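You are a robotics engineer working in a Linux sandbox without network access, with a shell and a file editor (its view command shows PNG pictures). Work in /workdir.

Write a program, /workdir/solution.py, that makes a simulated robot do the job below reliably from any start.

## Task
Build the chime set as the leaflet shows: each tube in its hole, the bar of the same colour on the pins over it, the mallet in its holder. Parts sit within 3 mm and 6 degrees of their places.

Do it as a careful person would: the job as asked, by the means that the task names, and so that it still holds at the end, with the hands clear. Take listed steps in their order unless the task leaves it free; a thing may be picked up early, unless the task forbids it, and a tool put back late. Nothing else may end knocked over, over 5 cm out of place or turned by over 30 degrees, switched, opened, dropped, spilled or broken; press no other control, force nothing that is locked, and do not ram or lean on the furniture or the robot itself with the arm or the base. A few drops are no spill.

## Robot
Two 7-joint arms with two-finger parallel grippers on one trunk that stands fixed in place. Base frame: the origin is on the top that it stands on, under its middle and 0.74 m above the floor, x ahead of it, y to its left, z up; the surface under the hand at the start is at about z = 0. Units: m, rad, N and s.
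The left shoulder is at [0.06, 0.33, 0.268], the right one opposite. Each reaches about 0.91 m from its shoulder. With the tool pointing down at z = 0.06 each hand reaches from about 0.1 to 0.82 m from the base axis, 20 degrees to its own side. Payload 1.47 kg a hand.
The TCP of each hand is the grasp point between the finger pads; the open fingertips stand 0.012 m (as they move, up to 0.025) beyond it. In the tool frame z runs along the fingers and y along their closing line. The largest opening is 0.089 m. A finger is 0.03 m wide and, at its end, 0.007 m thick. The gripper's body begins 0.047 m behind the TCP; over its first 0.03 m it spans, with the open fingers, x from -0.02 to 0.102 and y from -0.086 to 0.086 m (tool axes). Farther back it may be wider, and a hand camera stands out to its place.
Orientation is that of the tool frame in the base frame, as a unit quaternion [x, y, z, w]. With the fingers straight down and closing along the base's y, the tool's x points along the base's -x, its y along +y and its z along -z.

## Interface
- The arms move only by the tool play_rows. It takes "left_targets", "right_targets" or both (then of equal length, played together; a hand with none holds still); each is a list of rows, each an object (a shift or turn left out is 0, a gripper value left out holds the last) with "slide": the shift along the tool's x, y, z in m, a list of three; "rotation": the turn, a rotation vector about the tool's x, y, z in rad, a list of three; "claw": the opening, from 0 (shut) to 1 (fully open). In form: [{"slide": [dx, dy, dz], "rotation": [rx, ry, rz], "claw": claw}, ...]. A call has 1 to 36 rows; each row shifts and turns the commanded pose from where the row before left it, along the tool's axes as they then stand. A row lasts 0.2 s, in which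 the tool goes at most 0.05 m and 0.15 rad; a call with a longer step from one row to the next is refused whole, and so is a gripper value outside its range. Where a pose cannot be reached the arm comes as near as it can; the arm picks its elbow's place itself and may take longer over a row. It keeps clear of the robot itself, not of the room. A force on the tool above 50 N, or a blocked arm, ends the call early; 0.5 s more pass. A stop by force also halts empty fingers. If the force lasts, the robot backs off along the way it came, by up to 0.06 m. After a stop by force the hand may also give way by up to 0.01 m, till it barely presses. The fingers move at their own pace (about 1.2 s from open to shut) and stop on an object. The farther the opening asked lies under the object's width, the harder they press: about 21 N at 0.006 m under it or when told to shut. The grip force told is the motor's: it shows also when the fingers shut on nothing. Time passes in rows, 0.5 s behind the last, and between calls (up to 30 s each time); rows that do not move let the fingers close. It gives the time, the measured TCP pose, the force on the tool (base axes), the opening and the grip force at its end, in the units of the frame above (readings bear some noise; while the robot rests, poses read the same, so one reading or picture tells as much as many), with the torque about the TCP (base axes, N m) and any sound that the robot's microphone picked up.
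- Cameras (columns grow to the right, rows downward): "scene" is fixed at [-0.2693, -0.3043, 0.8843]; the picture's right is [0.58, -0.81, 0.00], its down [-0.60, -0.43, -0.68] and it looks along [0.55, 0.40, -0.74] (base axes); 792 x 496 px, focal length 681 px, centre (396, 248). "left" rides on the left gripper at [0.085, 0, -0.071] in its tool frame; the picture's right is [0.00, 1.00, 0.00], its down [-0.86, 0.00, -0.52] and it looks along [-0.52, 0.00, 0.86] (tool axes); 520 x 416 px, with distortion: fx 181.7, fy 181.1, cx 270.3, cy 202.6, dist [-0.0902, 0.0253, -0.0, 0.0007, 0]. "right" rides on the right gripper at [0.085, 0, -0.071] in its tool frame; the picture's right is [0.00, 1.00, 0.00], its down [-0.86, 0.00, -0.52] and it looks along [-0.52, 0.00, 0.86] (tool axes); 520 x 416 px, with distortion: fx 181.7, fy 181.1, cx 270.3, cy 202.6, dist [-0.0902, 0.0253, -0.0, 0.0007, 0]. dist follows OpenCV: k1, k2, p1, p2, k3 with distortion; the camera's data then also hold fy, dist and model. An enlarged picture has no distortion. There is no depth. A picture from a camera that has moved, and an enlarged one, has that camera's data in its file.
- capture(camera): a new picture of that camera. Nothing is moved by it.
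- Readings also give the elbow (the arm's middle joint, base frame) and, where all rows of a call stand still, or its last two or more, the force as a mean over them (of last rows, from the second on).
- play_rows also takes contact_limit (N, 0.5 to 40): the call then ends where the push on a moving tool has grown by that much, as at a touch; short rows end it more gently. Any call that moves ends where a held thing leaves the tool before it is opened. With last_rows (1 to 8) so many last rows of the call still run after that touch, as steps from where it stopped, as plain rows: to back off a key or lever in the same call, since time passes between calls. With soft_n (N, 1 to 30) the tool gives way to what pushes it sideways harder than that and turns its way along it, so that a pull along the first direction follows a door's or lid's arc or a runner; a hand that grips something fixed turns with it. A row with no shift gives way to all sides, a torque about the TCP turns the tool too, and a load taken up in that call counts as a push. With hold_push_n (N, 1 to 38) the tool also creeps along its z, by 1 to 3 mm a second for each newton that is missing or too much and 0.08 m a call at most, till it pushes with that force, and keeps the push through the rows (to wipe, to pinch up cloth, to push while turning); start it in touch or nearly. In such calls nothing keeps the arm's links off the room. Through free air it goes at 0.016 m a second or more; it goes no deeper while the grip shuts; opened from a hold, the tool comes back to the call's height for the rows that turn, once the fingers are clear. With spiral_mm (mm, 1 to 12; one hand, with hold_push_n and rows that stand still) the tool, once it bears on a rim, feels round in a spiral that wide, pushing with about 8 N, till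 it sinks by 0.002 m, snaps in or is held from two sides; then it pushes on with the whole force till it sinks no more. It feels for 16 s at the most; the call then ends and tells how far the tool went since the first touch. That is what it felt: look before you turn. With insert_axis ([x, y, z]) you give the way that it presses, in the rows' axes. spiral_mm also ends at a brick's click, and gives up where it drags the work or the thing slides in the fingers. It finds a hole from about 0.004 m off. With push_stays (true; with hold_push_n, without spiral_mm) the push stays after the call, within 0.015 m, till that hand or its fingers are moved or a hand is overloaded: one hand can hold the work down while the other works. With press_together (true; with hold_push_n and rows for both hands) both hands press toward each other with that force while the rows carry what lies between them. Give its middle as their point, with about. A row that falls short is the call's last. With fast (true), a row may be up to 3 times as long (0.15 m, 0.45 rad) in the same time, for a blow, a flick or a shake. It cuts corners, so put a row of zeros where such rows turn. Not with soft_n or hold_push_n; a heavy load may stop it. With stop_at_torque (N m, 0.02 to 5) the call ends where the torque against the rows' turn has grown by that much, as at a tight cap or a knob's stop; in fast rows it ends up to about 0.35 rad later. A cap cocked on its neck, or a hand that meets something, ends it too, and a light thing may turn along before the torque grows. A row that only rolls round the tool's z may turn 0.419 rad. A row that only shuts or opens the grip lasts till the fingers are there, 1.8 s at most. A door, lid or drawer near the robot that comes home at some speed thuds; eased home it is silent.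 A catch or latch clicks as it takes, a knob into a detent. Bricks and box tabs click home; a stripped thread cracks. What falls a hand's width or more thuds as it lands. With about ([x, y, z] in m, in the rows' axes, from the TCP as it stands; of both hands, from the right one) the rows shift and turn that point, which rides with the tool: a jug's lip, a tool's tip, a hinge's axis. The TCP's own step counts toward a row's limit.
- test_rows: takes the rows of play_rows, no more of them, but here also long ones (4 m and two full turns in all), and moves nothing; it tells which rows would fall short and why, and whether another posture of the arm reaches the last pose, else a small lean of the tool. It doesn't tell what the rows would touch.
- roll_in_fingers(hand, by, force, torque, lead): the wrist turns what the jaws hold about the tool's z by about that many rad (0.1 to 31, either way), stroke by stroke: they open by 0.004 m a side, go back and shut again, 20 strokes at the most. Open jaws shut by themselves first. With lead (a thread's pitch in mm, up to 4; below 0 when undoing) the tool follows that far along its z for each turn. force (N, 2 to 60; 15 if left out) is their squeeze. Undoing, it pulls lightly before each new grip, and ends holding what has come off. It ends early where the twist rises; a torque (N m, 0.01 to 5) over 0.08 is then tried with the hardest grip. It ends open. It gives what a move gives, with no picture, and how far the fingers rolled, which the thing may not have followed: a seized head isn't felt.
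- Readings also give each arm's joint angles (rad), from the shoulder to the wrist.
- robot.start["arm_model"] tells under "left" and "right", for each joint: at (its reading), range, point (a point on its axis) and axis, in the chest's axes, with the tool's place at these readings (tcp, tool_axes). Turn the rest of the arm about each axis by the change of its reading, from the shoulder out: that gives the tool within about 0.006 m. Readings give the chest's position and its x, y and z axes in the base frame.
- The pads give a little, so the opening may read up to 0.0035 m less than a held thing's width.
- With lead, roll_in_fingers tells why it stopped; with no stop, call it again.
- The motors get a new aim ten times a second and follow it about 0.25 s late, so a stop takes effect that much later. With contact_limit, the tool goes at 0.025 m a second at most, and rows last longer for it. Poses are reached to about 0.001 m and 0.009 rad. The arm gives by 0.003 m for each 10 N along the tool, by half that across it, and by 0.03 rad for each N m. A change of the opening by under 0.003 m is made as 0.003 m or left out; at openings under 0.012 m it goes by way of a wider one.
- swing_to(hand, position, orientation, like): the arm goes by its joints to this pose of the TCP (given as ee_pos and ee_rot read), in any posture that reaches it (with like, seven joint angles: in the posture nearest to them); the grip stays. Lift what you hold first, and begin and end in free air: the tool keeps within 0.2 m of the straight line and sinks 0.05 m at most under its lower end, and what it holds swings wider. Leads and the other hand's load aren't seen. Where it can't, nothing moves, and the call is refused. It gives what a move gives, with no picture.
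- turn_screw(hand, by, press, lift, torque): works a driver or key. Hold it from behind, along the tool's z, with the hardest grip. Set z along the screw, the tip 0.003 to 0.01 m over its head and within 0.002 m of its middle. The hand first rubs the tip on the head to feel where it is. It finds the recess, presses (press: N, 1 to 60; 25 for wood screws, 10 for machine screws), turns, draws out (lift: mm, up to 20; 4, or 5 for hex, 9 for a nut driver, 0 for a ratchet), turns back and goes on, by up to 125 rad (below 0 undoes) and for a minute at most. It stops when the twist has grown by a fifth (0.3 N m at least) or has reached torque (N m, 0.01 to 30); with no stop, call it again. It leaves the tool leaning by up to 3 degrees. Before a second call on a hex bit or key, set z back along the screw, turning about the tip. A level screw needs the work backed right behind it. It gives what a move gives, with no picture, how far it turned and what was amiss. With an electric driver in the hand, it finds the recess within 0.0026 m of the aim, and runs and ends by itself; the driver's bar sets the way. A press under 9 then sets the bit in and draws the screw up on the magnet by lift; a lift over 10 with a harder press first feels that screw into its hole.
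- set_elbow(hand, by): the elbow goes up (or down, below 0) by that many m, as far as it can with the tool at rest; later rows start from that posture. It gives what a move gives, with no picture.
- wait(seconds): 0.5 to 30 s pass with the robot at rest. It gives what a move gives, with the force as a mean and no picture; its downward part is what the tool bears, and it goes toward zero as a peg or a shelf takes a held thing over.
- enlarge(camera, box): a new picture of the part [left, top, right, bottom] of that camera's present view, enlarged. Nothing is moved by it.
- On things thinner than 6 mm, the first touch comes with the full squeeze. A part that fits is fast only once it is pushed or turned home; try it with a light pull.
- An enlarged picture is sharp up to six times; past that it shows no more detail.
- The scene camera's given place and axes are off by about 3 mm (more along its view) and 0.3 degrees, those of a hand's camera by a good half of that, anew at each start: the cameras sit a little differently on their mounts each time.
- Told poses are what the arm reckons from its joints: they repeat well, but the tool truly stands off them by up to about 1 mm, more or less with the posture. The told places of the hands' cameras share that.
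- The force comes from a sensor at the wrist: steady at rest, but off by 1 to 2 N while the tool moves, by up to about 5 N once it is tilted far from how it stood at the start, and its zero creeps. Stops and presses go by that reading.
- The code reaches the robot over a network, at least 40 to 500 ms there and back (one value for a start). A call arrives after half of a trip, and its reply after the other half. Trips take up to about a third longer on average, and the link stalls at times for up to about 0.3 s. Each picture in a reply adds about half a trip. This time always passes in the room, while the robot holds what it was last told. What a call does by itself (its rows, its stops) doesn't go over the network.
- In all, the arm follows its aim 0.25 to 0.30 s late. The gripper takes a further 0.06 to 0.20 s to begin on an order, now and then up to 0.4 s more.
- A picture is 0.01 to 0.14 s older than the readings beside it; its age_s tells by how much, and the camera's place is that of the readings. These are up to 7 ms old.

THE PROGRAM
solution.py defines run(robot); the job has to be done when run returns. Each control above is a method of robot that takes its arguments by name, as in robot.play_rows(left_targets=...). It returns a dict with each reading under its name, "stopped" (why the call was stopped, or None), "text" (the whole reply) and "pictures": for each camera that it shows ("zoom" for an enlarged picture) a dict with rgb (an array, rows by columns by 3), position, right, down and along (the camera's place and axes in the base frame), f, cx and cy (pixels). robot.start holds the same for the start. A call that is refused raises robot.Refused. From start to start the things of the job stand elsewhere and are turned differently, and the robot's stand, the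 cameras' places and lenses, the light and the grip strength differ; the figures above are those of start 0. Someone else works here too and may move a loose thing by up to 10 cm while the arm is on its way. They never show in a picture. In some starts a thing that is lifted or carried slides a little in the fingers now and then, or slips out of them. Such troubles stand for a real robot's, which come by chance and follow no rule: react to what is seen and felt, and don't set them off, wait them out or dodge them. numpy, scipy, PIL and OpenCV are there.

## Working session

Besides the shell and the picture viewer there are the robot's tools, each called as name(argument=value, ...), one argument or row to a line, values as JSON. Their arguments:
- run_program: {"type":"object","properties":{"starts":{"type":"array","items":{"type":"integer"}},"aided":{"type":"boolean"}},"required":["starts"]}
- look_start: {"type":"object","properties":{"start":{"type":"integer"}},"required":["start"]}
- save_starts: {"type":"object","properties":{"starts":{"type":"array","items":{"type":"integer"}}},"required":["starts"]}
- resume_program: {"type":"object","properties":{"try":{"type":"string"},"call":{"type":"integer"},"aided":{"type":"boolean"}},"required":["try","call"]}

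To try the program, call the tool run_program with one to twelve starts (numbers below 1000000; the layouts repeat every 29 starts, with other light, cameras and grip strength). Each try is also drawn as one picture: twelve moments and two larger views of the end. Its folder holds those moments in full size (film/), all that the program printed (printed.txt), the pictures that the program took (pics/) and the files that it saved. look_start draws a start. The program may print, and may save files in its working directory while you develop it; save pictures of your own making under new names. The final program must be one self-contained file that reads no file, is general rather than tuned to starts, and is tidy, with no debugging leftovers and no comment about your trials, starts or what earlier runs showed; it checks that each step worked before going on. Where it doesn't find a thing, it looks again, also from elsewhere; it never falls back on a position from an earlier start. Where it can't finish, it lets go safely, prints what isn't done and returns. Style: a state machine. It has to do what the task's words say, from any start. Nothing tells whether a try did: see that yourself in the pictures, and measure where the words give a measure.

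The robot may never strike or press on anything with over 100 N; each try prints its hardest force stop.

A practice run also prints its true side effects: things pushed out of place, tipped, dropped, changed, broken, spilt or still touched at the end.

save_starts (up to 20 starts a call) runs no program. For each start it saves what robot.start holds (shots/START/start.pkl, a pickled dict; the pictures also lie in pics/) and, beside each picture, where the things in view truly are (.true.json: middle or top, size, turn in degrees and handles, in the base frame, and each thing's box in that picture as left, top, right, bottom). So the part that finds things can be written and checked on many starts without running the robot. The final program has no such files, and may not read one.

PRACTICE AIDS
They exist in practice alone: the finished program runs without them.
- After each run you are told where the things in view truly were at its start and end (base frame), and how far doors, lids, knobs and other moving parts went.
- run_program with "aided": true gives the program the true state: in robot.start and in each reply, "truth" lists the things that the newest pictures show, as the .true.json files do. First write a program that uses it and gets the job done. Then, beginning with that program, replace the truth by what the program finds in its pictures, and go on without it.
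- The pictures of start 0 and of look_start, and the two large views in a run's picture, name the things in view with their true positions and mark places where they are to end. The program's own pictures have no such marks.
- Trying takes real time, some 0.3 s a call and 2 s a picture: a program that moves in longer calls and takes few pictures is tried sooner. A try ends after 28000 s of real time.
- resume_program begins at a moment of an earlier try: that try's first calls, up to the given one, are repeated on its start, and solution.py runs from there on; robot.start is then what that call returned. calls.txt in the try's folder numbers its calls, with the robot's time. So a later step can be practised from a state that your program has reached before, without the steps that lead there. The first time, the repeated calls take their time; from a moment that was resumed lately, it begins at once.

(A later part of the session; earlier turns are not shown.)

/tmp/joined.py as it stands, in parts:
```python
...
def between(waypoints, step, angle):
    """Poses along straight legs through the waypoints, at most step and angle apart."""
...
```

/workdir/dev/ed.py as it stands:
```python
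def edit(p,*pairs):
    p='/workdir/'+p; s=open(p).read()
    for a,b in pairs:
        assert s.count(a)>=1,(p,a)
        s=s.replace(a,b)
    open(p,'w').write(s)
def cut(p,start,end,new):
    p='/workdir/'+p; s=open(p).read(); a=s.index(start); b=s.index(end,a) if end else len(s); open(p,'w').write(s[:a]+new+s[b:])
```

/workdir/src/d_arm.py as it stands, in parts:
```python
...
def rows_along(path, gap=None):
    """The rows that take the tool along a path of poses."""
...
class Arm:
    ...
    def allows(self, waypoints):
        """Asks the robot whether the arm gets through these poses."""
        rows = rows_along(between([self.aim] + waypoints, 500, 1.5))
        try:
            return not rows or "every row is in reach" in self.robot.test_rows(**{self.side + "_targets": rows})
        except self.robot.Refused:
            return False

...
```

```bash
cd /workdir && cat src/e_planner.py
```

```text
# ---------------------------------------------------------------- planning

WIDE, NARROW = 12, 2.5  # margins to keep on the way
LEVELS = ((WIDE, 5), (WIDE, np.inf), (NARROW, np.inf))  # from easy to hard: the margin, and the most a grip may cost
Grip = namedtuple("Grip", "tool held width opening cost margin", defaults=[WIDE])
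Goal = namedtuple("Goal", "kind tool rise cost")
Plan = namedtuple("Plan", "part arm grip route kind")
SEAT, STAND_UP, LAY_DOWN, ASIDE, HAND_OVER, PUSH = "seat", "stand up", "lay down", "aside", "hand over", "push"
RESTING, LOOSE = (10, 10, 0.3, 0.7, 0.7, 10), (10,) * 6
FOUND, CONFIRMED, SURE = 0.6, 0.7, 0.8
HOVER, HEADROOM, RELEASE_PLAY, RUN_UP, MAX_LEAN = 60, 16, 8, 4, np.radians(58)


@functools.cache
def hand_balls(gap):
    return balls(hand_body(gap) + WRIST)


def loaded_balls(part, grip):
    return np.vstack([hand_balls(grip.width), balls(placed(grip.held, part.body), 5)])


def backed(tool, length):
    return shifted(tool, -length * tool[:3, 2])


def alike(a, b, angle):
    return distance(a, b) < 20 and np.trace(a[:3, :3].T @ b[:3, :3]) > 3 - angle ** 2


def strayed(part, a, b):
    """The most by which an end of the part differs between two poses."""
    ends = part.foot / 2 + np.outer((0.5, -0.5), part.length * part.lengthwise)
    return np.linalg.norm(apply(a, ends) - apply(b, ends), axis=1).max()


def either_way(*sizes):
    return list(dict.fromkeys(sign * size for size in sizes for sign in (1, -1)))


def grips_at(part, point, approach, closing, width, depth, cost, aside=0):
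    """Grips with a point of the part depth behind the fingertips; a leaning hand has it near the pads' low edge."""
    across = np.cross(closing, approach)
    rotation = np.column_stack([across, closing, approach])
    on_pads = (np.clip(aside - 8 * across[2], -10, 10), 0, fingertip(width) - depth)
    tool = pose(apply(part.pose, point) - rotation @ on_pads, rotation)
    cost += 2 * lean(tool) + 4 * abs(closing[2])
    return [Grip(tool, inverse(tool) @ part.pose, width, min(width + play, FULL_OPENING), cost + extra)
            for play, extra in ((12, 0), (7, 0.8))]


def round_grips(part, along, radius, depth, cost):
    """The grips across a round part at a point of its axis, with the closing line about level."""
    axis = part.pose[:3, 2]
    level = unit(np.cross(axis, Z if abs(axis[2]) < 0.99 else X))
    lying = abs(axis[2]) < 0.7
    holds = [(depth, cost, 0), (4, cost + 1.5, 0), (4, cost + 2, 10), (4, cost + 2, -10)][:4 if lying else 1]
    angles, grips = np.radians(np.arange(0, 360, 7.5 if lying else 15)), []
    for spin, slant in itertools.product(angles, angles):
        closing = turn(spin * axis) @ level
        approach = turn(slant * closing) @ axis
        if abs(closing[2]) < 0.4 and -approach[2] > np.cos(MAX_LEAN):
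            for hold in holds:
                grips += grips_at(part, along * Z, approach, closing, 2 * radius, *hold)
    return grips


def bar_grips(part, side=Z):
    """The grips across a bar from one of its sides, given in its own axes: the face or a long edge."""
    along, outward = part.pose[:3, 0], part.pose[:3, :3] @ side
    across, end, grips = np.cross(outward, along), part.length / 2, []
    width, middle = (BAR_WIDTH, part.foot / 2) if side[2] else (BAR_HEIGHT, part.foot / 2 + 7 * side)
    for offset, sense, slant, roll, depth in itertools.product(
            either_way(0, 20, 42, end - 6, end + 4), (1, -1), either_way(0, 0.25, 0.5), either_way(0, 0.12, 0.24),
            (5, 3.4, 1.9)):
        leaning = turn(roll * along) @ turn(slant * across)
        cost = 0.7 * (5 - depth) + 2 * abs(slant) + 4 * abs(roll) + abs(offset) / 20 + (abs(offset) > end)
        grips += grips_at(part, middle + offset * X, leaning @ -outward, sense * leaning @ across,
                          width, depth + 7 * abs(roll), cost)
    return grips


def pushes(bar, way):
    """Poses with a fingertip just behind the end of a bar that is to go this way.

    The fingers are shut, or so far apart that the idle one passes on the other side of a neighbour.
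    """
    grips, across = [], np.cross(Z, way)
    hands = [(way, 7, 0, 0), *((across, 15, gap, side * (gap / 2 + 3.5)) for gap in (0, 31, 60) for side in (1, -1))]
    for (closing, half, gap, finger), sense, slant, roll, y in itertools.product(
            hands, (1, -1), either_way(0, 0.2), either_way(0, 0.2, 0.4), np.linspace(-10, 10, 15)):
        leaning = turn(roll * way) @ turn(slant * across)
        point = (-(way @ bar.pose[:3, 0]) * (bar.length / 2 + half + RUN_UP), y, 0)
        grip = grips_at(bar, point, leaning @ -Z, sense * leaning @ closing, gap, 3.5, abs(y) / 10)[0]
        grips.append(grip._replace(tool=grip.tool @ pose(finger * Y), opening=gap))
    return grips


def grips_for(part):
    axis = part.pose[:3, 2]
    if isinstance(part, Mallet):
        return round_grips(part, 0, BALL_RADIUS, 16 if axis[2] > 0.7 else 7, 0)
    if isinstance(part, Bar):
        sides = [side for side in (Z, Y, -Y) if part.pose[2, :3] @ side > 0.6]
        return [grip for side in sides for grip in bar_grips(part, side)]
    grips = []
    if axis[2] > -0.5:
        grips += round_grips(part, -COLLAR_HEIGHT / 2, COLLAR_RADIUS, 8, 0)
    if axis[2] < 0.5:
        grips += round_grips(part, 9 - part.length, TUBE_RADIUS, 6, 0.8)
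    if abs(axis[2]) < 0.3:
        for sense, slant in itertools.product((1, -1), either_way(0, 0.2, 0.4, 0.6)):
            grips += grips_at(part, part.foot / 2, turn(slant * axis) @ unit(axis * axis[2] - Z), sense * axis,
                              part.length, 7, 1.0)
    return grips


def crossings(start, goal, change):
    """Ways from one pose to another by a change of yaw, pitch and roll, the low and short ones first."""
    first, count = tool_angles(start), int(np.abs(change).max() // 1.2) + 1
    for extra, aisle, slant in itertools.product((0, 30, 70, 120, 180), (None, 260, 225), (0, 1, 0.4)):
        height = max(start[2, 3], goal[2, 3]) + extra
        if extra and height > 420 or slant and not 0.1 < max(lean(start), lean(goal)) < 1.3:
            continue
        ends = [shifted(end, (Z + slant * (end[:3, 2] / min(end[2, 2], -0.1) - Z)) * (height - end[2, 3]))
                for end in (start, goal)]
        a, b = (np.array([aisle, end[1, 3], height]) if aisle else end[:3, 3] for end in ends)
        crossing = [tool_pose(a + (b - a) * k / count, *(first + change * k / count)) for k in range(count + 1)]
        yield [ends[0], *crossing, ends[1], goal]


@contextlib.contextmanager
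def supposed(part, at):
    """Puts a part at another pose in thought."""
    actual, part.pose = part.pose, at
    yield
    part.pose = actual


def swing_line(start, end, step):
    return np.linspace(start, end, int(np.abs(end - start).max() / step) + 2)[1:]


class Bay:
    """Knows where things are, and finds grips, goals and ways that keep clear of them."""

    def __init__(self):
        self.bench, self.frame, self.leaflet = Bench(), Frame(), Leaflet()
        self.tubes, self.bars, self.mallet = [Tube(n) for n in NOTES], [Bar(n) for n in NOTES], Mallet()
        self.parts = [*self.tubes, *self.bars, self.mallet]
        self.lying_places, self.failed, self.stroke = {}, {}, None

    def solids(self, but=None):
        return [s for thing in (self.bench, self.frame, self.leaflet, *self.parts) if thing is not but
                for s in thing.solids()]

    def supports(self):
        return placed(self.bench.pose, self.bench.supports)

    def floor(self, point):
        """The height of the deck, the rack, the board or the table under a point."""
        if (np.abs(apply(inverse(self.frame.pose), point)[:2]) < (62, 130)).all():
            return DECK_TOP
        x, y, _ = apply(inverse(self.bench.pose), point)
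        if abs(x) < 45 and 160 < y < 376:
            return RACK_TOP
        return BOARD_TOP if abs(x) < 100 and -404 < y < 386 else 0

    def trials(self, eye, patch, part, rests):
        """The resting poses in which the part would show its colour on the line from the eye to the patch."""
        trials = []
        for (at, shifts), floor in itertools.product(rests, (0, BOARD_TOP, RACK_TOP, DECK_TOP)):
            mark = apply(at, part.mark)
            place = eye + (patch - eye) * (mark[2] + floor - eye[2]) / (patch[2] - eye[2])
            if self.floor(place) == floor:
                trials.append((shifted(at, place - mark), shifts))
        return trials

    def identify(self, views, part, patch):
        """The best fit of the part at rest where a patch of its colour shows."""
        others, rests, matches = self.solids(part) + STAND, part.rests(), []
        for some in (rests[:1], rests[1:]):
            matches.append(recognise(views, part, self.trials(views[0].eye, patch, part, some), RESTING, others))
            if matches[-1].quality > SURE:
                break
        return best_of(matches)

    def candidates(self, view, part, centre, reach):
        """Poses in which a wide picture may show the part, the likeliest first."""
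        coloured = [s for thing in (self.leaflet, *self.parts) if thing is not part for s in thing.solids(4)]
        points = patches(view, part.hues, centre * (1, 1, 0) + 15 * Z, reach)
        found = []
        for patch in points[~hidden(view.eye, points, coloured + self.bench.solids() + view.blinds)][:6]:
            found.append(self.identify([view], part, patch))
            if found[-1].quality > SURE:
                break
        return [match.pose for match in sorted(found, key=lambda match: -match.quality)[:3] if match.quality > 0.4]

    def identify_loose(self, views, part, middle, direction, length):
        """The best fit of the part, in any pose, to a streak of its colour."""
        pitch, yaw = np.degrees([-np.arcsin(direction[2]), np.arctan2(direction[1], direction[0])])
        tumbles = part.tumbles(pitch, yaw, np.clip((part.length - length) / 2 + 12, 12, 60))
        trials = [(pose(middle - spin @ part.mark, spin), shifts) for spin, shifts in tumbles]
        return recognise(views, part, trials, LOOSE, self.solids(part) + STAND, count=12)

    def loose_candidates(self, views, part, centre):
        """Poses in which wide pictures from several sides may show the part, the likeliest first."""
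        known = [*self.leaflet.solids(10), *self.frame.solids(), *self.bench.solids(8), *self.supports()[:2]]
        if part is self.mallet:
            least = 0.1
            known += placed(self.bench.pose, Bench.woodwork) + [s for other in self.parts for s in other.solids(6)]
        else:
            deck = apply(self.frame.pose, grid(6, 60, 120))[None]
            wood = np.concatenate([[0], *(tint(view.sample(deck, part.hues))[view.shows(deck)] for view in views)])
            least = np.percentile(wood, 80) + 0.04
            known += [s for other in self.parts if other.hues == part.hues for s in other.solids(6)]
        others = self.solids(part) + STAND
        found = [fit(views, part, self.seat(part), LOOSE, 5, others)]
        for streak in itertools.islice(streaks(views, part.hues, least, centre, known, self.frame.solids(-2)[:3]), 4):
            found.append(self.identify_loose(views, part, *streak))
            if found[-1].quality > SURE:
                break
        else:
            found += [fit(views, part, guess, LOOSE, 5, others)
                      for view in views[:2] for guess in self.candidates(view, part, centre, 300)]
        return [match.pose for match in sorted(found, key=lambda match: -match.quality)[:3] if match.quality > 0.4]

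    def verify(self, views, part, guess):
        """The best fit near a guess in close pictures from several sides; a pose at rest is preferred."""
        mark = apply(guess, part.mark)
        loose = best_of([fit(views, part, guess, LOOSE, 4, self.solids(part) + STAND),
                         self.identify_loose(views, part, mark, guess[:3, :3] @ part.lengthwise, part.length)])
        resting = self.identify(views, part, mark)
        return resting if resting.quality > loose.quality - 0.05 else loose

    def disturbed(self, views, part):
        """The loose parts near this one that the pictures do not show where they were."""
        near = [other for other in self.parts if other is not part and other.pose is not None
                and not self.seated(other) and distance(other.pose, part.pose) < 150]
        matches = [fit(views, other, other.pose, RESTING, 4, self.solids(other) + STAND) for other in near]
        return [other for other, match in zip(near, matches)
                if match.quality < FOUND or strayed(other, other.pose, match.pose) > 3]

    def seat(self, part):
        return self.frame.pose @ part.seat

    def move_frame(self, at):
        """Takes a new measure of the frame's pose; what is seated in it goes along."""
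        for part in filter(self.seated, self.parts):
            part.pose = at @ inverse(self.frame.pose) @ part.pose
        self.frame.pose = at

    def seated(self, part, proud=0):
        if part.pose is None:
            return False
        off = inverse(self.seat(part)) @ part.pose
        if isinstance(part, Bar):
            aligned = abs(off[0, 0]) > np.cos(0.06) and off[2, 2] > 0.9
        else:
            aligned = off[2, 2] > np.cos(0.1)
        return np.hypot(*off[:2, 3]) < part.play and -2.5 < off[2, 3] < 2.5 + proud and aligned

    def lift(self, part, tool):
        """The way out of a grip: up until the part is free of any hole, stand or pins, then back."""
        foot = apply(part.pose, part.foot)
        rim = DECK_TOP + (PIN_TOP if isinstance(part, Bar) else HOLDER[2])
        x, y, _ = apply(inverse(self.frame.pose), foot)
        if abs(x) > 68 or not -161 < y < 137 or foot[2] < RACK_TOP:
            rim = Bench.stand_top if isinstance(part, Mallet) else 0
        free = shifted(tool, Z * (8 + (max(rim - foot[2], 0) if part.pose[2, 2] > 0.9 else 0)))
        return [free, backed(free, 30)]

    def room(self, spheres, tools, part):
        """For each tool pose the gap between the balls and the things about; -1 if they touch the bench top."""
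        spheres = carried(spheres, tools)
        return np.where(clearance(spheres, self.supports(), 2).min(1) > 0.5,
                        clearance(spheres, self.solids(part) + STAND, 10).min(1), -1)

    def follow(self, arm, joints, waypoints, part=None):
        """The joints after a move, or None if it is out of reach or takes a link too near to a thing."""
        followed = arm.follow(joints, waypoints)
        if followed is not None and clearance(followed[1], self.solids(part) + self.supports() + MAST).min() > 6:
            return followed[0]
        return None

    def routes(self, arm, joints, start, goal, spheres, part=None, margin=WIDE):
        """Free ways to the goal, each with the joints at its end."""
        obstacles = self.solids(part) + self.supports() + STAND
        margin = min(margin, clearance(carried(spheres, [start, goal]), obstacles).min() - 1.5)
        for change in arm.turns(joints, start, goal):
            misses = 0
            for waypoints in crossings(start, goal, change):
                end = self.follow(arm, joints, [start] + waypoints, part)
                misses += end is None
                if misses >= 9:
                    break
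                path = between([start] + waypoints, 12, 0.08)
                if end is not None and clearance(carried(spheres, path), obstacles).min() > margin:
                    yield waypoints, end

    def free_swing(self, arm, start, end):
        """How far an arm gets from one posture straight toward another while it stays well clear of things."""
        line = swing_line(start, end, 0.05)
        tools, links = map(np.array, zip(*map(arm.posture, [arm.joints, *line])))
        obstacles = self.solids() + self.supports()
        gaps = np.minimum(clearance(links, obstacles + MAST).min(1),
                          clearance(carried(hand_balls(round(arm.gap)), tools), obstacles + STAND).min(1))
        margins = np.minimum(gaps[0] - 1 + 15 * np.abs(line - arm.joints).max(1), 25)
        free = (gaps[1:] > margins) & (np.abs(tools[1:, :3, 3] - (320, 0, 320)) < (220, 600, 300)).all(1)
        return [start, *line[free.cumprod() > 0]][-1]

    def unwinding(self, arm):
        """Postures by which an arm can swing back to its parking posture: two random trees grow till they meet."""
        trees, aim = ([[arm.joints]], [[PARKED_JOINTS]]), PARKED_JOINTS
        for k in range(400):
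            for tree in trees[::(-1) ** k]:
                branch = min(tree, key=lambda branch: np.abs(branch[-1] - aim).sum())
                aim = self.free_swing(arm, branch[-1], aim)
                tree.append(branch + [aim])
            if np.allclose(trees[0][-1][-1], trees[1][-1][-1]):
                break
            low, high = np.sort([arm.joints, PARKED_JOINTS], 0)
            aim = np.random.uniform(low - 0.8, high + 0.8).clip(*arm.range.T)
        else:
            return []
        (start, *rest), postures = trees[0][-1] + trees[1][-1][-2::-1], []
        while rest:
            far = next(k for k in reversed(range(len(rest)))
                       if k == 0 or np.allclose(self.free_swing(arm, start, rest[k]), rest[k]))
            postures += list(swing_line(start, rest[far], 0.5))
            start, *rest = rest[far:]
        return postures

    def spots(self, part):
        """Free places where a part can be set down, the roomiest first: on the board and, for a bar, on the rack."""
        rack, board = grid(11, 0, 77) + (0, 279, RACK_TOP), grid(35, 70, 105) + (0, -265, BOARD_TOP)
        for area, least in ((rack, 25), (board, 45))[not isinstance(part, Bar):]:
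            places = apply(self.bench.pose, area)
            room = clearance(as_balls(places + (least - 20) * Z), self.solids(part) + STAND, 150)
            yield from (places[k] for k in np.argsort(-room)[:6] if room[k] > least)

    def goals(self, arm, part, kind, grip):
        """Tool poses that bring a part, held in this grip, to a goal of this kind; the best first."""
        held = inverse(grip.held)
        if kind == HAND_OVER:
            places = itertools.product((262, 290, 230), [22 * arm.sign], (280, 340))
            return [Goal(kind, tool_pose(place, np.pi, 0, arm.sign * np.pi / 2), 0, 0) for place in places]
        if kind == ASIDE:  # a bar on edge is leaned, so that it falls flat when let go
            face = (grip.tool @ grip.held)[:3, 2] if isinstance(part, Bar) else Z
            tool = pose((0, 0, 0), turn_between(face, unit(face + np.sign(face[2]) * Z))) @ grip.tool
            spheres = carried(loaded_balls(part, grip), [tool])[0]
            under = np.r_[apply(tool @ grip.held, part.foot / 2)[:2], (spheres[:, 2] - spheres[:, 3]).min()]
            tools, rise = [shifted(tool, spot - under + 2 * Z) for spot in self.spots(part)], HEADROOM
        elif kind == LAY_DOWN:
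            place, rise = self.lying_places[part], HEADROOM
            sideways = (place[:3, :3] @ held[:3, :3])[:, 2]
            axis = place[:3, 2]
            spin = turn_between(unit(sideways - axis * (axis @ sideways)), unit(axis * axis[2] - Z))
            tools = [pose(place[:3, 3], spin @ place[:3, :3]) @ held]
        else:
            places = [self.seat(part)] if kind == SEAT else [pose(spot - part.foot) for spot in self.spots(part)]
            rise = HEADROOM + (part.travel if kind == SEAT else 0)
            spins = np.radians(np.arange(0, 360, 180 if isinstance(part, Bar) else 15 if kind == SEAT else 30))
            if isinstance(part, Bar):
                spins = spins[[int((grip.tool @ grip.held)[:3, 0] @ places[0][:3, 0] < 0)]]
            else:
                spins = spins - tool_angles(held)[0]
            tools = [place @ pose((0, 0, 0), turn(spin * Z)) @ held for place in places for spin in spins]
        tools = [tool for tool in tools if lean(tool) < MAX_LEAN + 0.1 or kind == ASIDE]
        spheres = np.vstack([hand_balls(grip.width), hand_balls(grip.width + RELEASE_PLAY)])
        goals = []
        for short in (0, 2, 4, 6) if kind == SEAT else (0,):
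            if not tools:
                break
            gaps = self.room(spheres, [shifted(tool, short * Z) for tool in tools], part)
            for tool, gap in zip(tools, gaps):
                yaw = tool_angles(tool)[0]
                cost = 0.3 * abs(arm.twist(tool) - arm.twist(grip.tool)) + 0.1 * (short - gap) + arm.effort(tool)
                if gap > 1:
                    goals.append(Goal(kind, shifted(tool, short * Z), rise - short,
                                      cost + 2 * (kind == SEAT) * abs(np.sin(yaw))))
            tools = [tool for tool, gap in zip(tools, gaps) if gap <= 1]
        return sorted(goals, key=lambda goal: goal.cost)

    def carries(self, arm, joints, start, part, grip, goals, ways=1):
        """The goals that the loaded hand can get to, each with up to so many ways."""
        hand, loaded = hand_balls(grip.width), loaded_balls(part, grip)
        for goal in goals:
            above = shifted(goal.tool, goal.rise * Z)
            if self.room(hand, between([above, goal.tool], 8, 1) + [backed(goal.tool, HOVER)], part).min() < 1:
                continue
            routes = itertools.islice(self.routes(arm, joints, start, above, loaded, part, grip.margin), ways + 1)
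            down_and_away = [above, goal.tool, backed(goal.tool, HOVER)]
            yield from itertools.islice(((goal, route) for route, end in routes
                                         if self.follow(arm, end, down_and_away, part) is not None), ways)

    def free_grips(self, grips, part, shift=np.zeros(3)):
        """The grips in which, after a shift, the open hand touches nothing; tight ones cost more."""
        free = []
        for opening in {grip.opening for grip in grips}:
            some = [grip for grip in grips if grip.opening == opening]
            gaps = self.room(hand_balls(opening), [shifted(grip.tool, shift) for grip in some], part)
            free += [grip._replace(cost=grip.cost + 2.5 * (1 - gap / 10) ** 2)
                     for grip, gap in zip(some, gaps) if gap > 1]
        return free

    def price(self, arm, grip, part):
        snags = sum(alike(snag, grip.tool, 0.4) for snag in part.snags)
        return grip.cost + arm.effort(grip.tool) + 0.6 * arm.parked() + 3 * snags

    def pick(self, arms, part, kind, allows, margin=WIDE, limit=np.inf):
        """The best arm, grip and way there from which the part can be put to a goal of this kind."""
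        grips = self.free_grips([grip for grip in grips_for(part) if grip.cost < limit], part)
        options = [(arm, grip._replace(margin=margin)) for grip in grips if grip.cost < limit for arm in arms]
        patience = 90
        for arm, grip in sorted(options, key=lambda option: self.price(*option, part)):
            failed = self.failed.setdefault((arm, kind, margin), [])
            if patience < 0:
                break
            if sum(alike(tool, grip.tool, 0.2) for tool in failed) > 2:
                continue
            if kind in (SEAT, STAND_UP) and grip.held[2, 2] > -np.cos(MAX_LEAN + 0.1):
                continue
            hover, lift = backed(grip.tool, HOVER), self.lift(part, grip.tool)
            if self.room(hand_balls(grip.opening), between([hover, grip.tool, *lift], 6, 1), part).min() < 1:
                continue
            goals = self.goals(arm, part, kind, grip)
            hand = hand_balls(max(grip.opening, round(arm.gap)))
            ways = self.routes(arm, arm.joints, arm.tool, hover, hand, None, margin) if goals else ()
            for route, joints in itertools.islice(ways, 1):
                joints = self.follow(arm, joints, [hover, grip.tool, *lift], part)
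                carries = () if joints is None else self.carries(arm, joints, lift[-1], part, grip, goals[:12])
                for goal, onward in itertools.islice(carries, 2):
                    if allows(arm, [*route, grip.tool, *lift, *onward, goal.tool]):
                        return Plan(part, arm, grip, route, kind)
                    failed.append(grip.tool)
                    patience -= 2
            if goals:
                failed.append(grip.tool)
                patience -= 1
        return None

    def takeovers(self, giver, taker, part):
        """Grips, with the ways to them, in which one hand can take a bar from the other and then seat it."""
        hand = placed(giver.tool, hand_body(giver.gap))
        for grip in sorted(bar_grips(part), key=lambda grip: grip.cost + abs(taker.twist(grip.tool))):
            spheres = hand_balls(grip.opening)
            if clearance(carried(spheres, [grip.tool]), hand).min() > 9 and self.goals(taker, part, SEAT, grip):
                routes = self.routes(taker, taker.joints, taker.tool, backed(grip.tool, HOVER), spheres)
                yield grip, next(routes, (None,))[0]

    def find_lying_place(self, arms, part, allows):
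        """A pose in which the tube, once laid there, can be taken with a leaning hand and stood up."""
        for spot, angle in itertools.product(self.spots(part), np.radians((-90, -135, 180, 135, 90, -45, 45, 0))):
            place = part.lying(spot, heading(angle))
            with supposed(part, place):
                plan = self.pick(arms, part, STAND_UP, allows)
            if plan and self.room(hand_balls(plan.grip.opening + 20), [backed(plan.grip.tool, 6)], part)[0] >= 10:
                return place
        return None

    def strokes(self, arms, bar, allows):
        """Free strokes along a bar after which it can be gripped."""
        actual, others = bar.pose, self.solids(bar)
        for kind, length, sense in itertools.product((SEAT, ASIDE), (48, 36, 24), (1, -1)):
            way = sense * unit(actual[:3, 0] * (1, 1, 0))
            pushed = shifted(actual, length * way)
            gaps = clearance(carried(balls(bar.body), between([actual, pushed], 5, 1)), others).min(1)
            if gaps.min() > min(gaps[0], 0) - 1.5 and self.floor(actual[:3, 3]) == self.floor(pushed[:3, 3] + 8 * way):
                with supposed(bar, pushed):
                    helps = self.pick(arms, bar, kind, allows)
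                if helps:
                    yield (length + RUN_UP) * way

    def plan_rescue(self, arms, part, allows):
        """How to get a part out of a tight place: by setting it aside or, if a bar has no grip, by pushing it."""
        plan = self.pick(arms, part, ASIDE, allows)
        if plan or not isinstance(part, Bar):
            return plan
        for self.stroke in self.strokes(arms, part, allows):
            options = itertools.product(arms, self.free_grips(pushes(part, unit(self.stroke)), part, self.stroke))
            for arm, grip in sorted(options, key=lambda option: self.price(*option, part))[:60]:
                end = shifted(grip.tool, self.stroke)
                way = [backed(grip.tool, HOVER), grip.tool, end, backed(end, HOVER)]
                if self.room(hand_balls(grip.opening), between(way, 6, 1), part).min() < 1:
                    continue
                hand = hand_balls(max(grip.opening, round(arm.gap)))
                route, joints = next(self.routes(arm, arm.joints, arm.tool, way[0], hand), (None, None))
                if route and self.follow(arm, joints, way, part) is not None and allows(arm, route + way):
                    return Plan(part, arm, grip, route, PUSH)
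        return None

    def plan(self, arms, part, allows, level):
        """How to take a part: straight to its seat if that can be done, else by way of a better pose."""
        kinds = [SEAT]
        if isinstance(part, Tube):
            kinds = [SEAT, STAND_UP, LAY_DOWN][0 if part.pose[2, 2] > 0.9 else 1:]
        for kind in kinds:
            if kind == LAY_DOWN and level == LEVELS[0]:
                self.lying_places[part] = self.find_lying_place(arms, part, allows)
            if kind != LAY_DOWN or self.lying_places[part] is not None:
                plan = self.pick(arms, part, kind, allows, *level)
                if plan:
                    return plan
        return None

    def next_plan(self, arms, parts, allows):
        """Which of the parts to take next, and how.

        What lies on top of something comes first; then easy ways go before hard ones, upright parts
        before lying ones, and those near the frame before the others.
        """
        self.failed = {}
        planners = [functools.partial(self.plan, level=level) for level in LEVELS] + [self.plan_rescue]
        parts = sorted(parts, key=lambda part: (part.pose[2, 2] < 0.9, distance(part.pose, self.frame.pose)))
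        on_top = [part for part in parts if apply(part.pose, part.foot / 2)[2] > part.aloft]
        for some in (on_top, [part for part in parts if part not in on_top]):
            for planner, part in itertools.product(planners, some):
                plan = planner(arms, part, allows)
                if plan:
                    return plan
        return None
```

```bash
cd /workdir && grep -h "NOT ALLOWED" runs/031_*/log.txt | head -3 | cut -c1-400; grep -h "test_rows" runs/031_start123/calls.txt | head -3 | cut -c1-400; cat src/c_vision.py
```

```text
[ 211  142]     NOT ALLOWED right [ 199.7 -125.6   53.6] [180  60   0] right hand would fall short: row 4, 5, 6 (row 4: joint 2, 4 at its end (1 is at the shoulder); short by 0.06 m and 0.0 rad; another posture of the arm reaches the last pose)
[ 212  142]     NOT ALLOWED right [ 234.7 -125.7   53.6] [180  60   0] right hand would fall short: row 4, 5, 6 (row 4: joint 2, 4 at its end (1 is at the shoulder); short by 0.06 m and 0.0 rad; another posture of the arm reaches the last pose)
[ 214  142]     NOT ALLOWED right [ 207.7 -216.7   54.9] [-60 -53   0] right hand would fall short: row 3, 4, 5, 6, 7 (row 3: joint 2, 4 at its end (1 is at the shoulder); short by 0.04 m and 0.0 rad; another posture of the arm reaches the last pose)
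3 2.8 s test_rows
8 6.2 s test_rows
11 15.7 s test_rows
# ---------------------------------------------------------------- pictures

Match = namedtuple("Match", "pose quality seen")
NO_MATCH = Match(None, 0.0, 0)


class View:
    """A picture with its camera; bias is the shift and turn from the camera's told pose to its true one."""

    def __init__(self, picture, bias=np.zeros(6), blinds=()):
        axes = Rotation.from_matrix(np.array([picture[k] for k in ("right", "down", "along")]).T).as_matrix()
        self.eye, self.axes = 1000 * np.array(picture["position"]) + axes @ bias[:3], axes @ turn(bias[3:])
        self.focal = np.array([picture["f"], picture.get("fy", picture["f"])])
        self.centre = np.array([picture["cx"], picture["cy"]]) - 0.5
        self.distortion = picture.get("dist", (0, 0))[:2]
        self.rgb = cv2.GaussianBlur(np.asarray(picture["rgb"], np.float32), (0, 0), 0.8)
        self.size = np.array(self.rgb.shape[1::-1])
        self.blinds = list(blinds)
        self.layers = {}

    def project(self, points):
        local = (points - self.eye) @ self.axes
        flat = np.clip(local[..., :2] / np.maximum(local[..., 2:], 1), -3, 3)
        square = (flat ** 2).sum(-1, keepdims=True)
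        return flat * (1 + square * (self.distortion[0] + square * self.distortion[1])) * self.focal + self.centre

    def shows(self, points, border=3):
        pixels = self.project(points)
        return ((pixels > border) & (pixels < self.size - 1 - border)).all(-1)

    def sample(self, points, hues):
        """Red, green, blue and the chroma within a range of hues at these points."""
        if hues not in self.layers:
            hue, saturation, value = cv2.split(cv2.cvtColor(self.rgb, cv2.COLOR_RGB2HSV))
            outside = np.abs((hue - sum(hues) / 2 + 180) % 360 - 180) - (hues[1] - hues[0]) / 2
            self.layers[hues] = np.dstack([self.rgb, saturation * value * np.clip(0.5 - outside / 4, 0, 1)])
        pixels = self.project(points).astype(np.float32)
        return cv2.remap(self.layers[hues], pixels, None, cv2.INTER_LINEAR, borderMode=cv2.BORDER_REPLICATE)

    def edges(self, thing, at, others):
        """The thing's visible edge points at a pose, with their normals across the line of sight."""
        edges = moved_edges(at, np.vstack(thing.outline(apply(inverse(at), self.eye))))
        covered = hidden(self.eye, edges[:, :3], placed(at, thing.body) + self.blinds + others)
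        edges = edges[~covered & self.shows(edges[:, :3])]
        normals = unit(np.cross(edges[:, 3:6], edges[:, :3] - self.eye))
        normals *= np.sign((normals * edges[:, 6:9]).sum(1, keepdims=True))
        return edges[:, :3], normals, edges[:, 9].astype(int)

    def pixel_size(self, points):
        return np.linalg.norm(points - self.eye, axis=-1) / self.focal[0]


def tint(samples):
    return samples[..., 3] / (samples[..., :3].max(-1) + 20)


def contrast(inside, outside, kinds):
    """The colour step across edges, and how well (-1 to 1) it is of the kind expected."""
    change = outside - inside
    step = np.sqrt((change[..., :3] ** 2).sum(-1))
    level = (inside[..., :3] + outside[..., :3]).sum(-1) / 6 + 25
    plain, lighter = np.minimum(step / level / 0.35, 1), change[..., :3].sum(-1) / level / 0.7
    tinted = np.maximum(-change[..., 3] / level / 0.2, plain * np.clip(6 * tint(inside), 0.4, 0.6))
    return step, np.clip(np.choose(kinds[:, None], [plain, lighter, -lighter, tinted]), -1, 1)


def outline_scores(view, thing, at, shifts, others):
    """For each shift of a pose, how much contrast the thing's outline meets in the picture."""
    points, normals, kinds = view.edges(thing, at, others)
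    if len(points) < 12:
        return np.zeros(len(shifts))
    across = (np.maximum(1.5 * view.pixel_size(points), 1.5)[:, None] * normals)[:, None]
    points = points[:, None] + shifts
    _, fits = contrast(view.sample(points - across, thing.hues), view.sample(points + across, thing.hues), kinds)
    weights = np.where(kinds == ANY, 0.5, 1)
    return weights @ (fits * view.shows(points)) / (weights.sum() + 10)


def seek(views, thing, trials, others, count):
    """Trials are poses, each with shifts to try; gives the few poses at which the outline meets most contrast."""
    ranked = []
    for at, shifts in trials:
        scores = sum(outline_scores(view, thing, at, shifts, others) for view in views)
        ranked.append((scores.max(), shifted(at, shifts[scores.argmax()])))
    return [at for score, at in sorted(ranked, key=lambda entry: -entry[0])[:count] if score > 0]


def find_edges(view, hues, points, normals, kinds, reach):
    """How far along its normal each edge point finds its edge, and how surely."""
    pitch = np.maximum(reach / 10, 0.6 * view.pixel_size(points))
    steps = np.arange(-13, 14)
    profile = view.sample(points[:, None] + (normals * pitch[:, None])[:, None] * steps[:, None], hues)
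    pairs = (profile[:, 1:] + profile[:, :-1]) / 2
    step, fits = contrast(pairs[:, :-3], pairs[:, 3:], kinds)
    before, peak, after = step[:, :-2], step[:, 1:-1], step[:, 2:]
    sure = np.where((peak >= before) & (peak > after) & (peak > 5), np.maximum(fits[:, 1:-1], 0), 0)
    offsets = (steps[3:-3] + 0.5 * (before - after) / np.minimum(before - 2 * peak + after, -1e-6)) * pitch[:, None]
    offsets = np.where(sure > 0, offsets, 0)
    width = np.maximum(reach, 3 * pitch)[:, None]
    best = (sure * peak ** 0.3 * np.exp(-(offsets / width) ** 2)).argmax(1)
    rows = np.arange(len(points))
    return offsets[rows, best], sure[rows, best]


def sightings(view, thing, at, others, reach):
    """For each edge point in a picture: place, normal, kind, offset to its edge, sureness, noise and tint inside."""
    points, normals, kinds = view.edges(thing, at, others)
    if len(points) < 12:
        return None
    size = view.pixel_size(points)
    inside = view.sample((points - normals * np.maximum(2 * size, 1.5)[:, None])[None], thing.hues)[0]
    return (points, normals, kinds, *find_edges(view, thing.hues, points, normals, kinds, reach),
            0.1 + 0.5 * size, tint(inside))


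def fit(views, thing, start, spread, reach, others, axes=np.eye(3)):
    """Draws the outline onto the pictures' edges, from a pose that is right to about reach.

    spread tells how far the pose may stray from start: three shifts and three turns (degrees) in axes.
    """
    scale = np.kron(np.eye(2), axes.T) / np.r_[spread[:3], np.radians(spread[3:])][:, None]
    prior = scale.T @ scale
    at = start
    for share in (1, 0.7, 0.5, 0.3, 0.2, 0.1, 0.1):
        seen = [sightings(view, thing, at, others, max(share * reach, 0.8)) for view in views]
        if not any(seen):
            return NO_MATCH
        points, normals, kinds, offsets, sure, noise, tints = map(np.concatenate, zip(*filter(None, seen)))
        slopes = np.hstack([normals, np.cross(points - at[:3, 3], normals)])
        stray = np.r_[at[:3, 3] - start[:3, 3], turn_vector(at[:3, :3] @ start[:3, :3].T)]
        change = np.zeros(6)
        for softness in (0.5, 0.25, 0.12, 0.06, 0.03):
            misses = (offsets - slopes @ change) / (noise + softness * share * reach)
            weights = sure / (1 + misses ** 2) ** 1.5 / (2 * noise) ** 2
            change = np.linalg.solve(slopes.T @ (weights[:, None] * slopes) + prior,
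                                     slopes.T @ (weights * offsets) - prior @ stray)
        at = pose(at[:3, 3] + change[:3], turn(change[3:]) @ at[:3, :3])
    agree = np.minimum(2 * sure, 1) * (np.abs(offsets - slopes @ change) < 2.5 * noise)
    weights = np.where(kinds == ANY, 0.5, 1)
    whole = np.vstack(thing.outline(apply(inverse(at), views[0].eye)))
    least = thing.least_share * (whole[:, 9] != ANY).sum() * (1 + len(views)) / 2
    coloured = min((tints[kinds == TINT] > 0.06).mean() / 0.3, 1) if TINT in kinds else 1
    return Match(at, (0.5 + coloured / 2) * (weights @ agree) / (max(weights.sum(), least) + 3), len(points))


def best_of(matches):
    return max(matches, key=lambda match: match.quality, default=NO_MATCH)


def recognise(views, thing, trials, spread, others, axes=np.eye(3), count=3):
    """The best fit from the most promising of the trials."""
    return best_of(fit(views, thing, at, spread, 3 + views[0].pixel_size(at[:3, 3]), others, axes)
                   for at in seek(views, thing, trials, others, count))


def lettering(view, bar):
    """How much the middle of a bar's visible face has thin strokes that are whiter than the face round them."""
    white = view.sample(apply(bar.pose, grid(0.5, 12, 10)).reshape(49, 41, 3), bar.hues)[..., :3].min(-1)
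    ground = ndimage.grey_opening(white, 11)
    return np.percentile(((white - ground) / (ground + 10))[8:-8, 6:-6], 95)


def patches(view, hues, centre, reach):
    """Points about the centre, at its height, where a patch of these hues stands out; the strongest first."""
    cells = centre + grid(3, reach, reach).reshape(2 * (reach // 3) + 1, -1, 3)
    plan = (tint(view.sample(cells, hues)) * view.shows(cells)) ** 2
    near, wide = cv2.GaussianBlur(plan, (0, 0), 2.5), cv2.GaussianBlur(plan, (0, 0), 4)
    flanks = [np.roll(wide, step, (0, 1)) + np.roll(wide, np.negative(step), (0, 1))
              for step in ((13, 0), (0, 13), (9, 9), (9, -9))]
    strength = near - 0.25 * np.max(flanks, 0) - 0.25 * np.mean(flanks, 0)
    peaks = (strength == cv2.dilate(strength, np.ones((11, 11)))) & (strength > 0.002)
    return cells[peaks][np.argsort(-strength[peaks])]


def streaks(views, hues, least, centre, known, screens):
    """Clouds of points about the centre, outside the known solids, that pass a tint in all views which show them.

    Each is given by its middle, its direction and its length; the strongest come first.
    """
    cells = (centre * (1, 1, 0) + 88 * Z + grid(4, 180, 220, 88)).reshape(91, 111, -1, 3)
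    tints = np.array([tint(view.sample(cells.reshape(91, -1, 3), hues)).reshape(cells.shape[:3]) for view in views])
    some = (tints > least).sum(0) >= 2
    points = cells[some]
    shown = np.array([view.shows(points) & ~hidden(view.eye, points, screens + view.blinds) for view in views])
    levels = np.where(shown, np.log(np.maximum(tints[:, some] - least, 0) + 0.01), 0).sum(0)
    free = clearance(as_balls(points), known) > 0
    strength = np.zeros(some.shape)
    strength[some] = np.exp(levels / np.maximum(shown.sum(0), 1)) * free * (shown.sum(0) >= 2) * shown.mean(0) ** 0.5
    strength = ndimage.gaussian_filter(strength, 0.7)
    while strength.max() > 0.04:
        labels = ndimage.label(strength > strength.max() / 2)[0]
        cloud = labels == labels.flat[strength.argmax()]
        if cloud.sum() > 8:
            points, weights = cells[cloud], strength[cloud] ** 2
            direction = np.linalg.eigh(np.cov(points.T, aweights=weights))[1][:, 2]
            yield np.average(points, 0, weights), direction, np.ptp(points @ direction)
        strength[ndimage.binary_dilation(cloud, iterations=3)] = 0
```

```bash
cd /workdir && python3 - <<'E'
import sys; sys.path.insert(0,'dev')
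from ed import *
edit('src/d_arm.py',("""        rows = rows_along(between([self.aim] + waypoints, 500, 1.5))
        try:
            return not rows or "every row is in reach" in self.robot.test_rows(**{self.side + "_targets": rows})
""","""        rows = rows_along(between([self.aim] + waypoints, 500, 1.5))
        try:
            return not rows or "every row is in reach" in self.robot.test_rows(**{self.side + "_targets": rows})["text"]
"""))
E
awk 'length>120' src/*.py; ./mk.sh
```

```text
1937 solution.py
```

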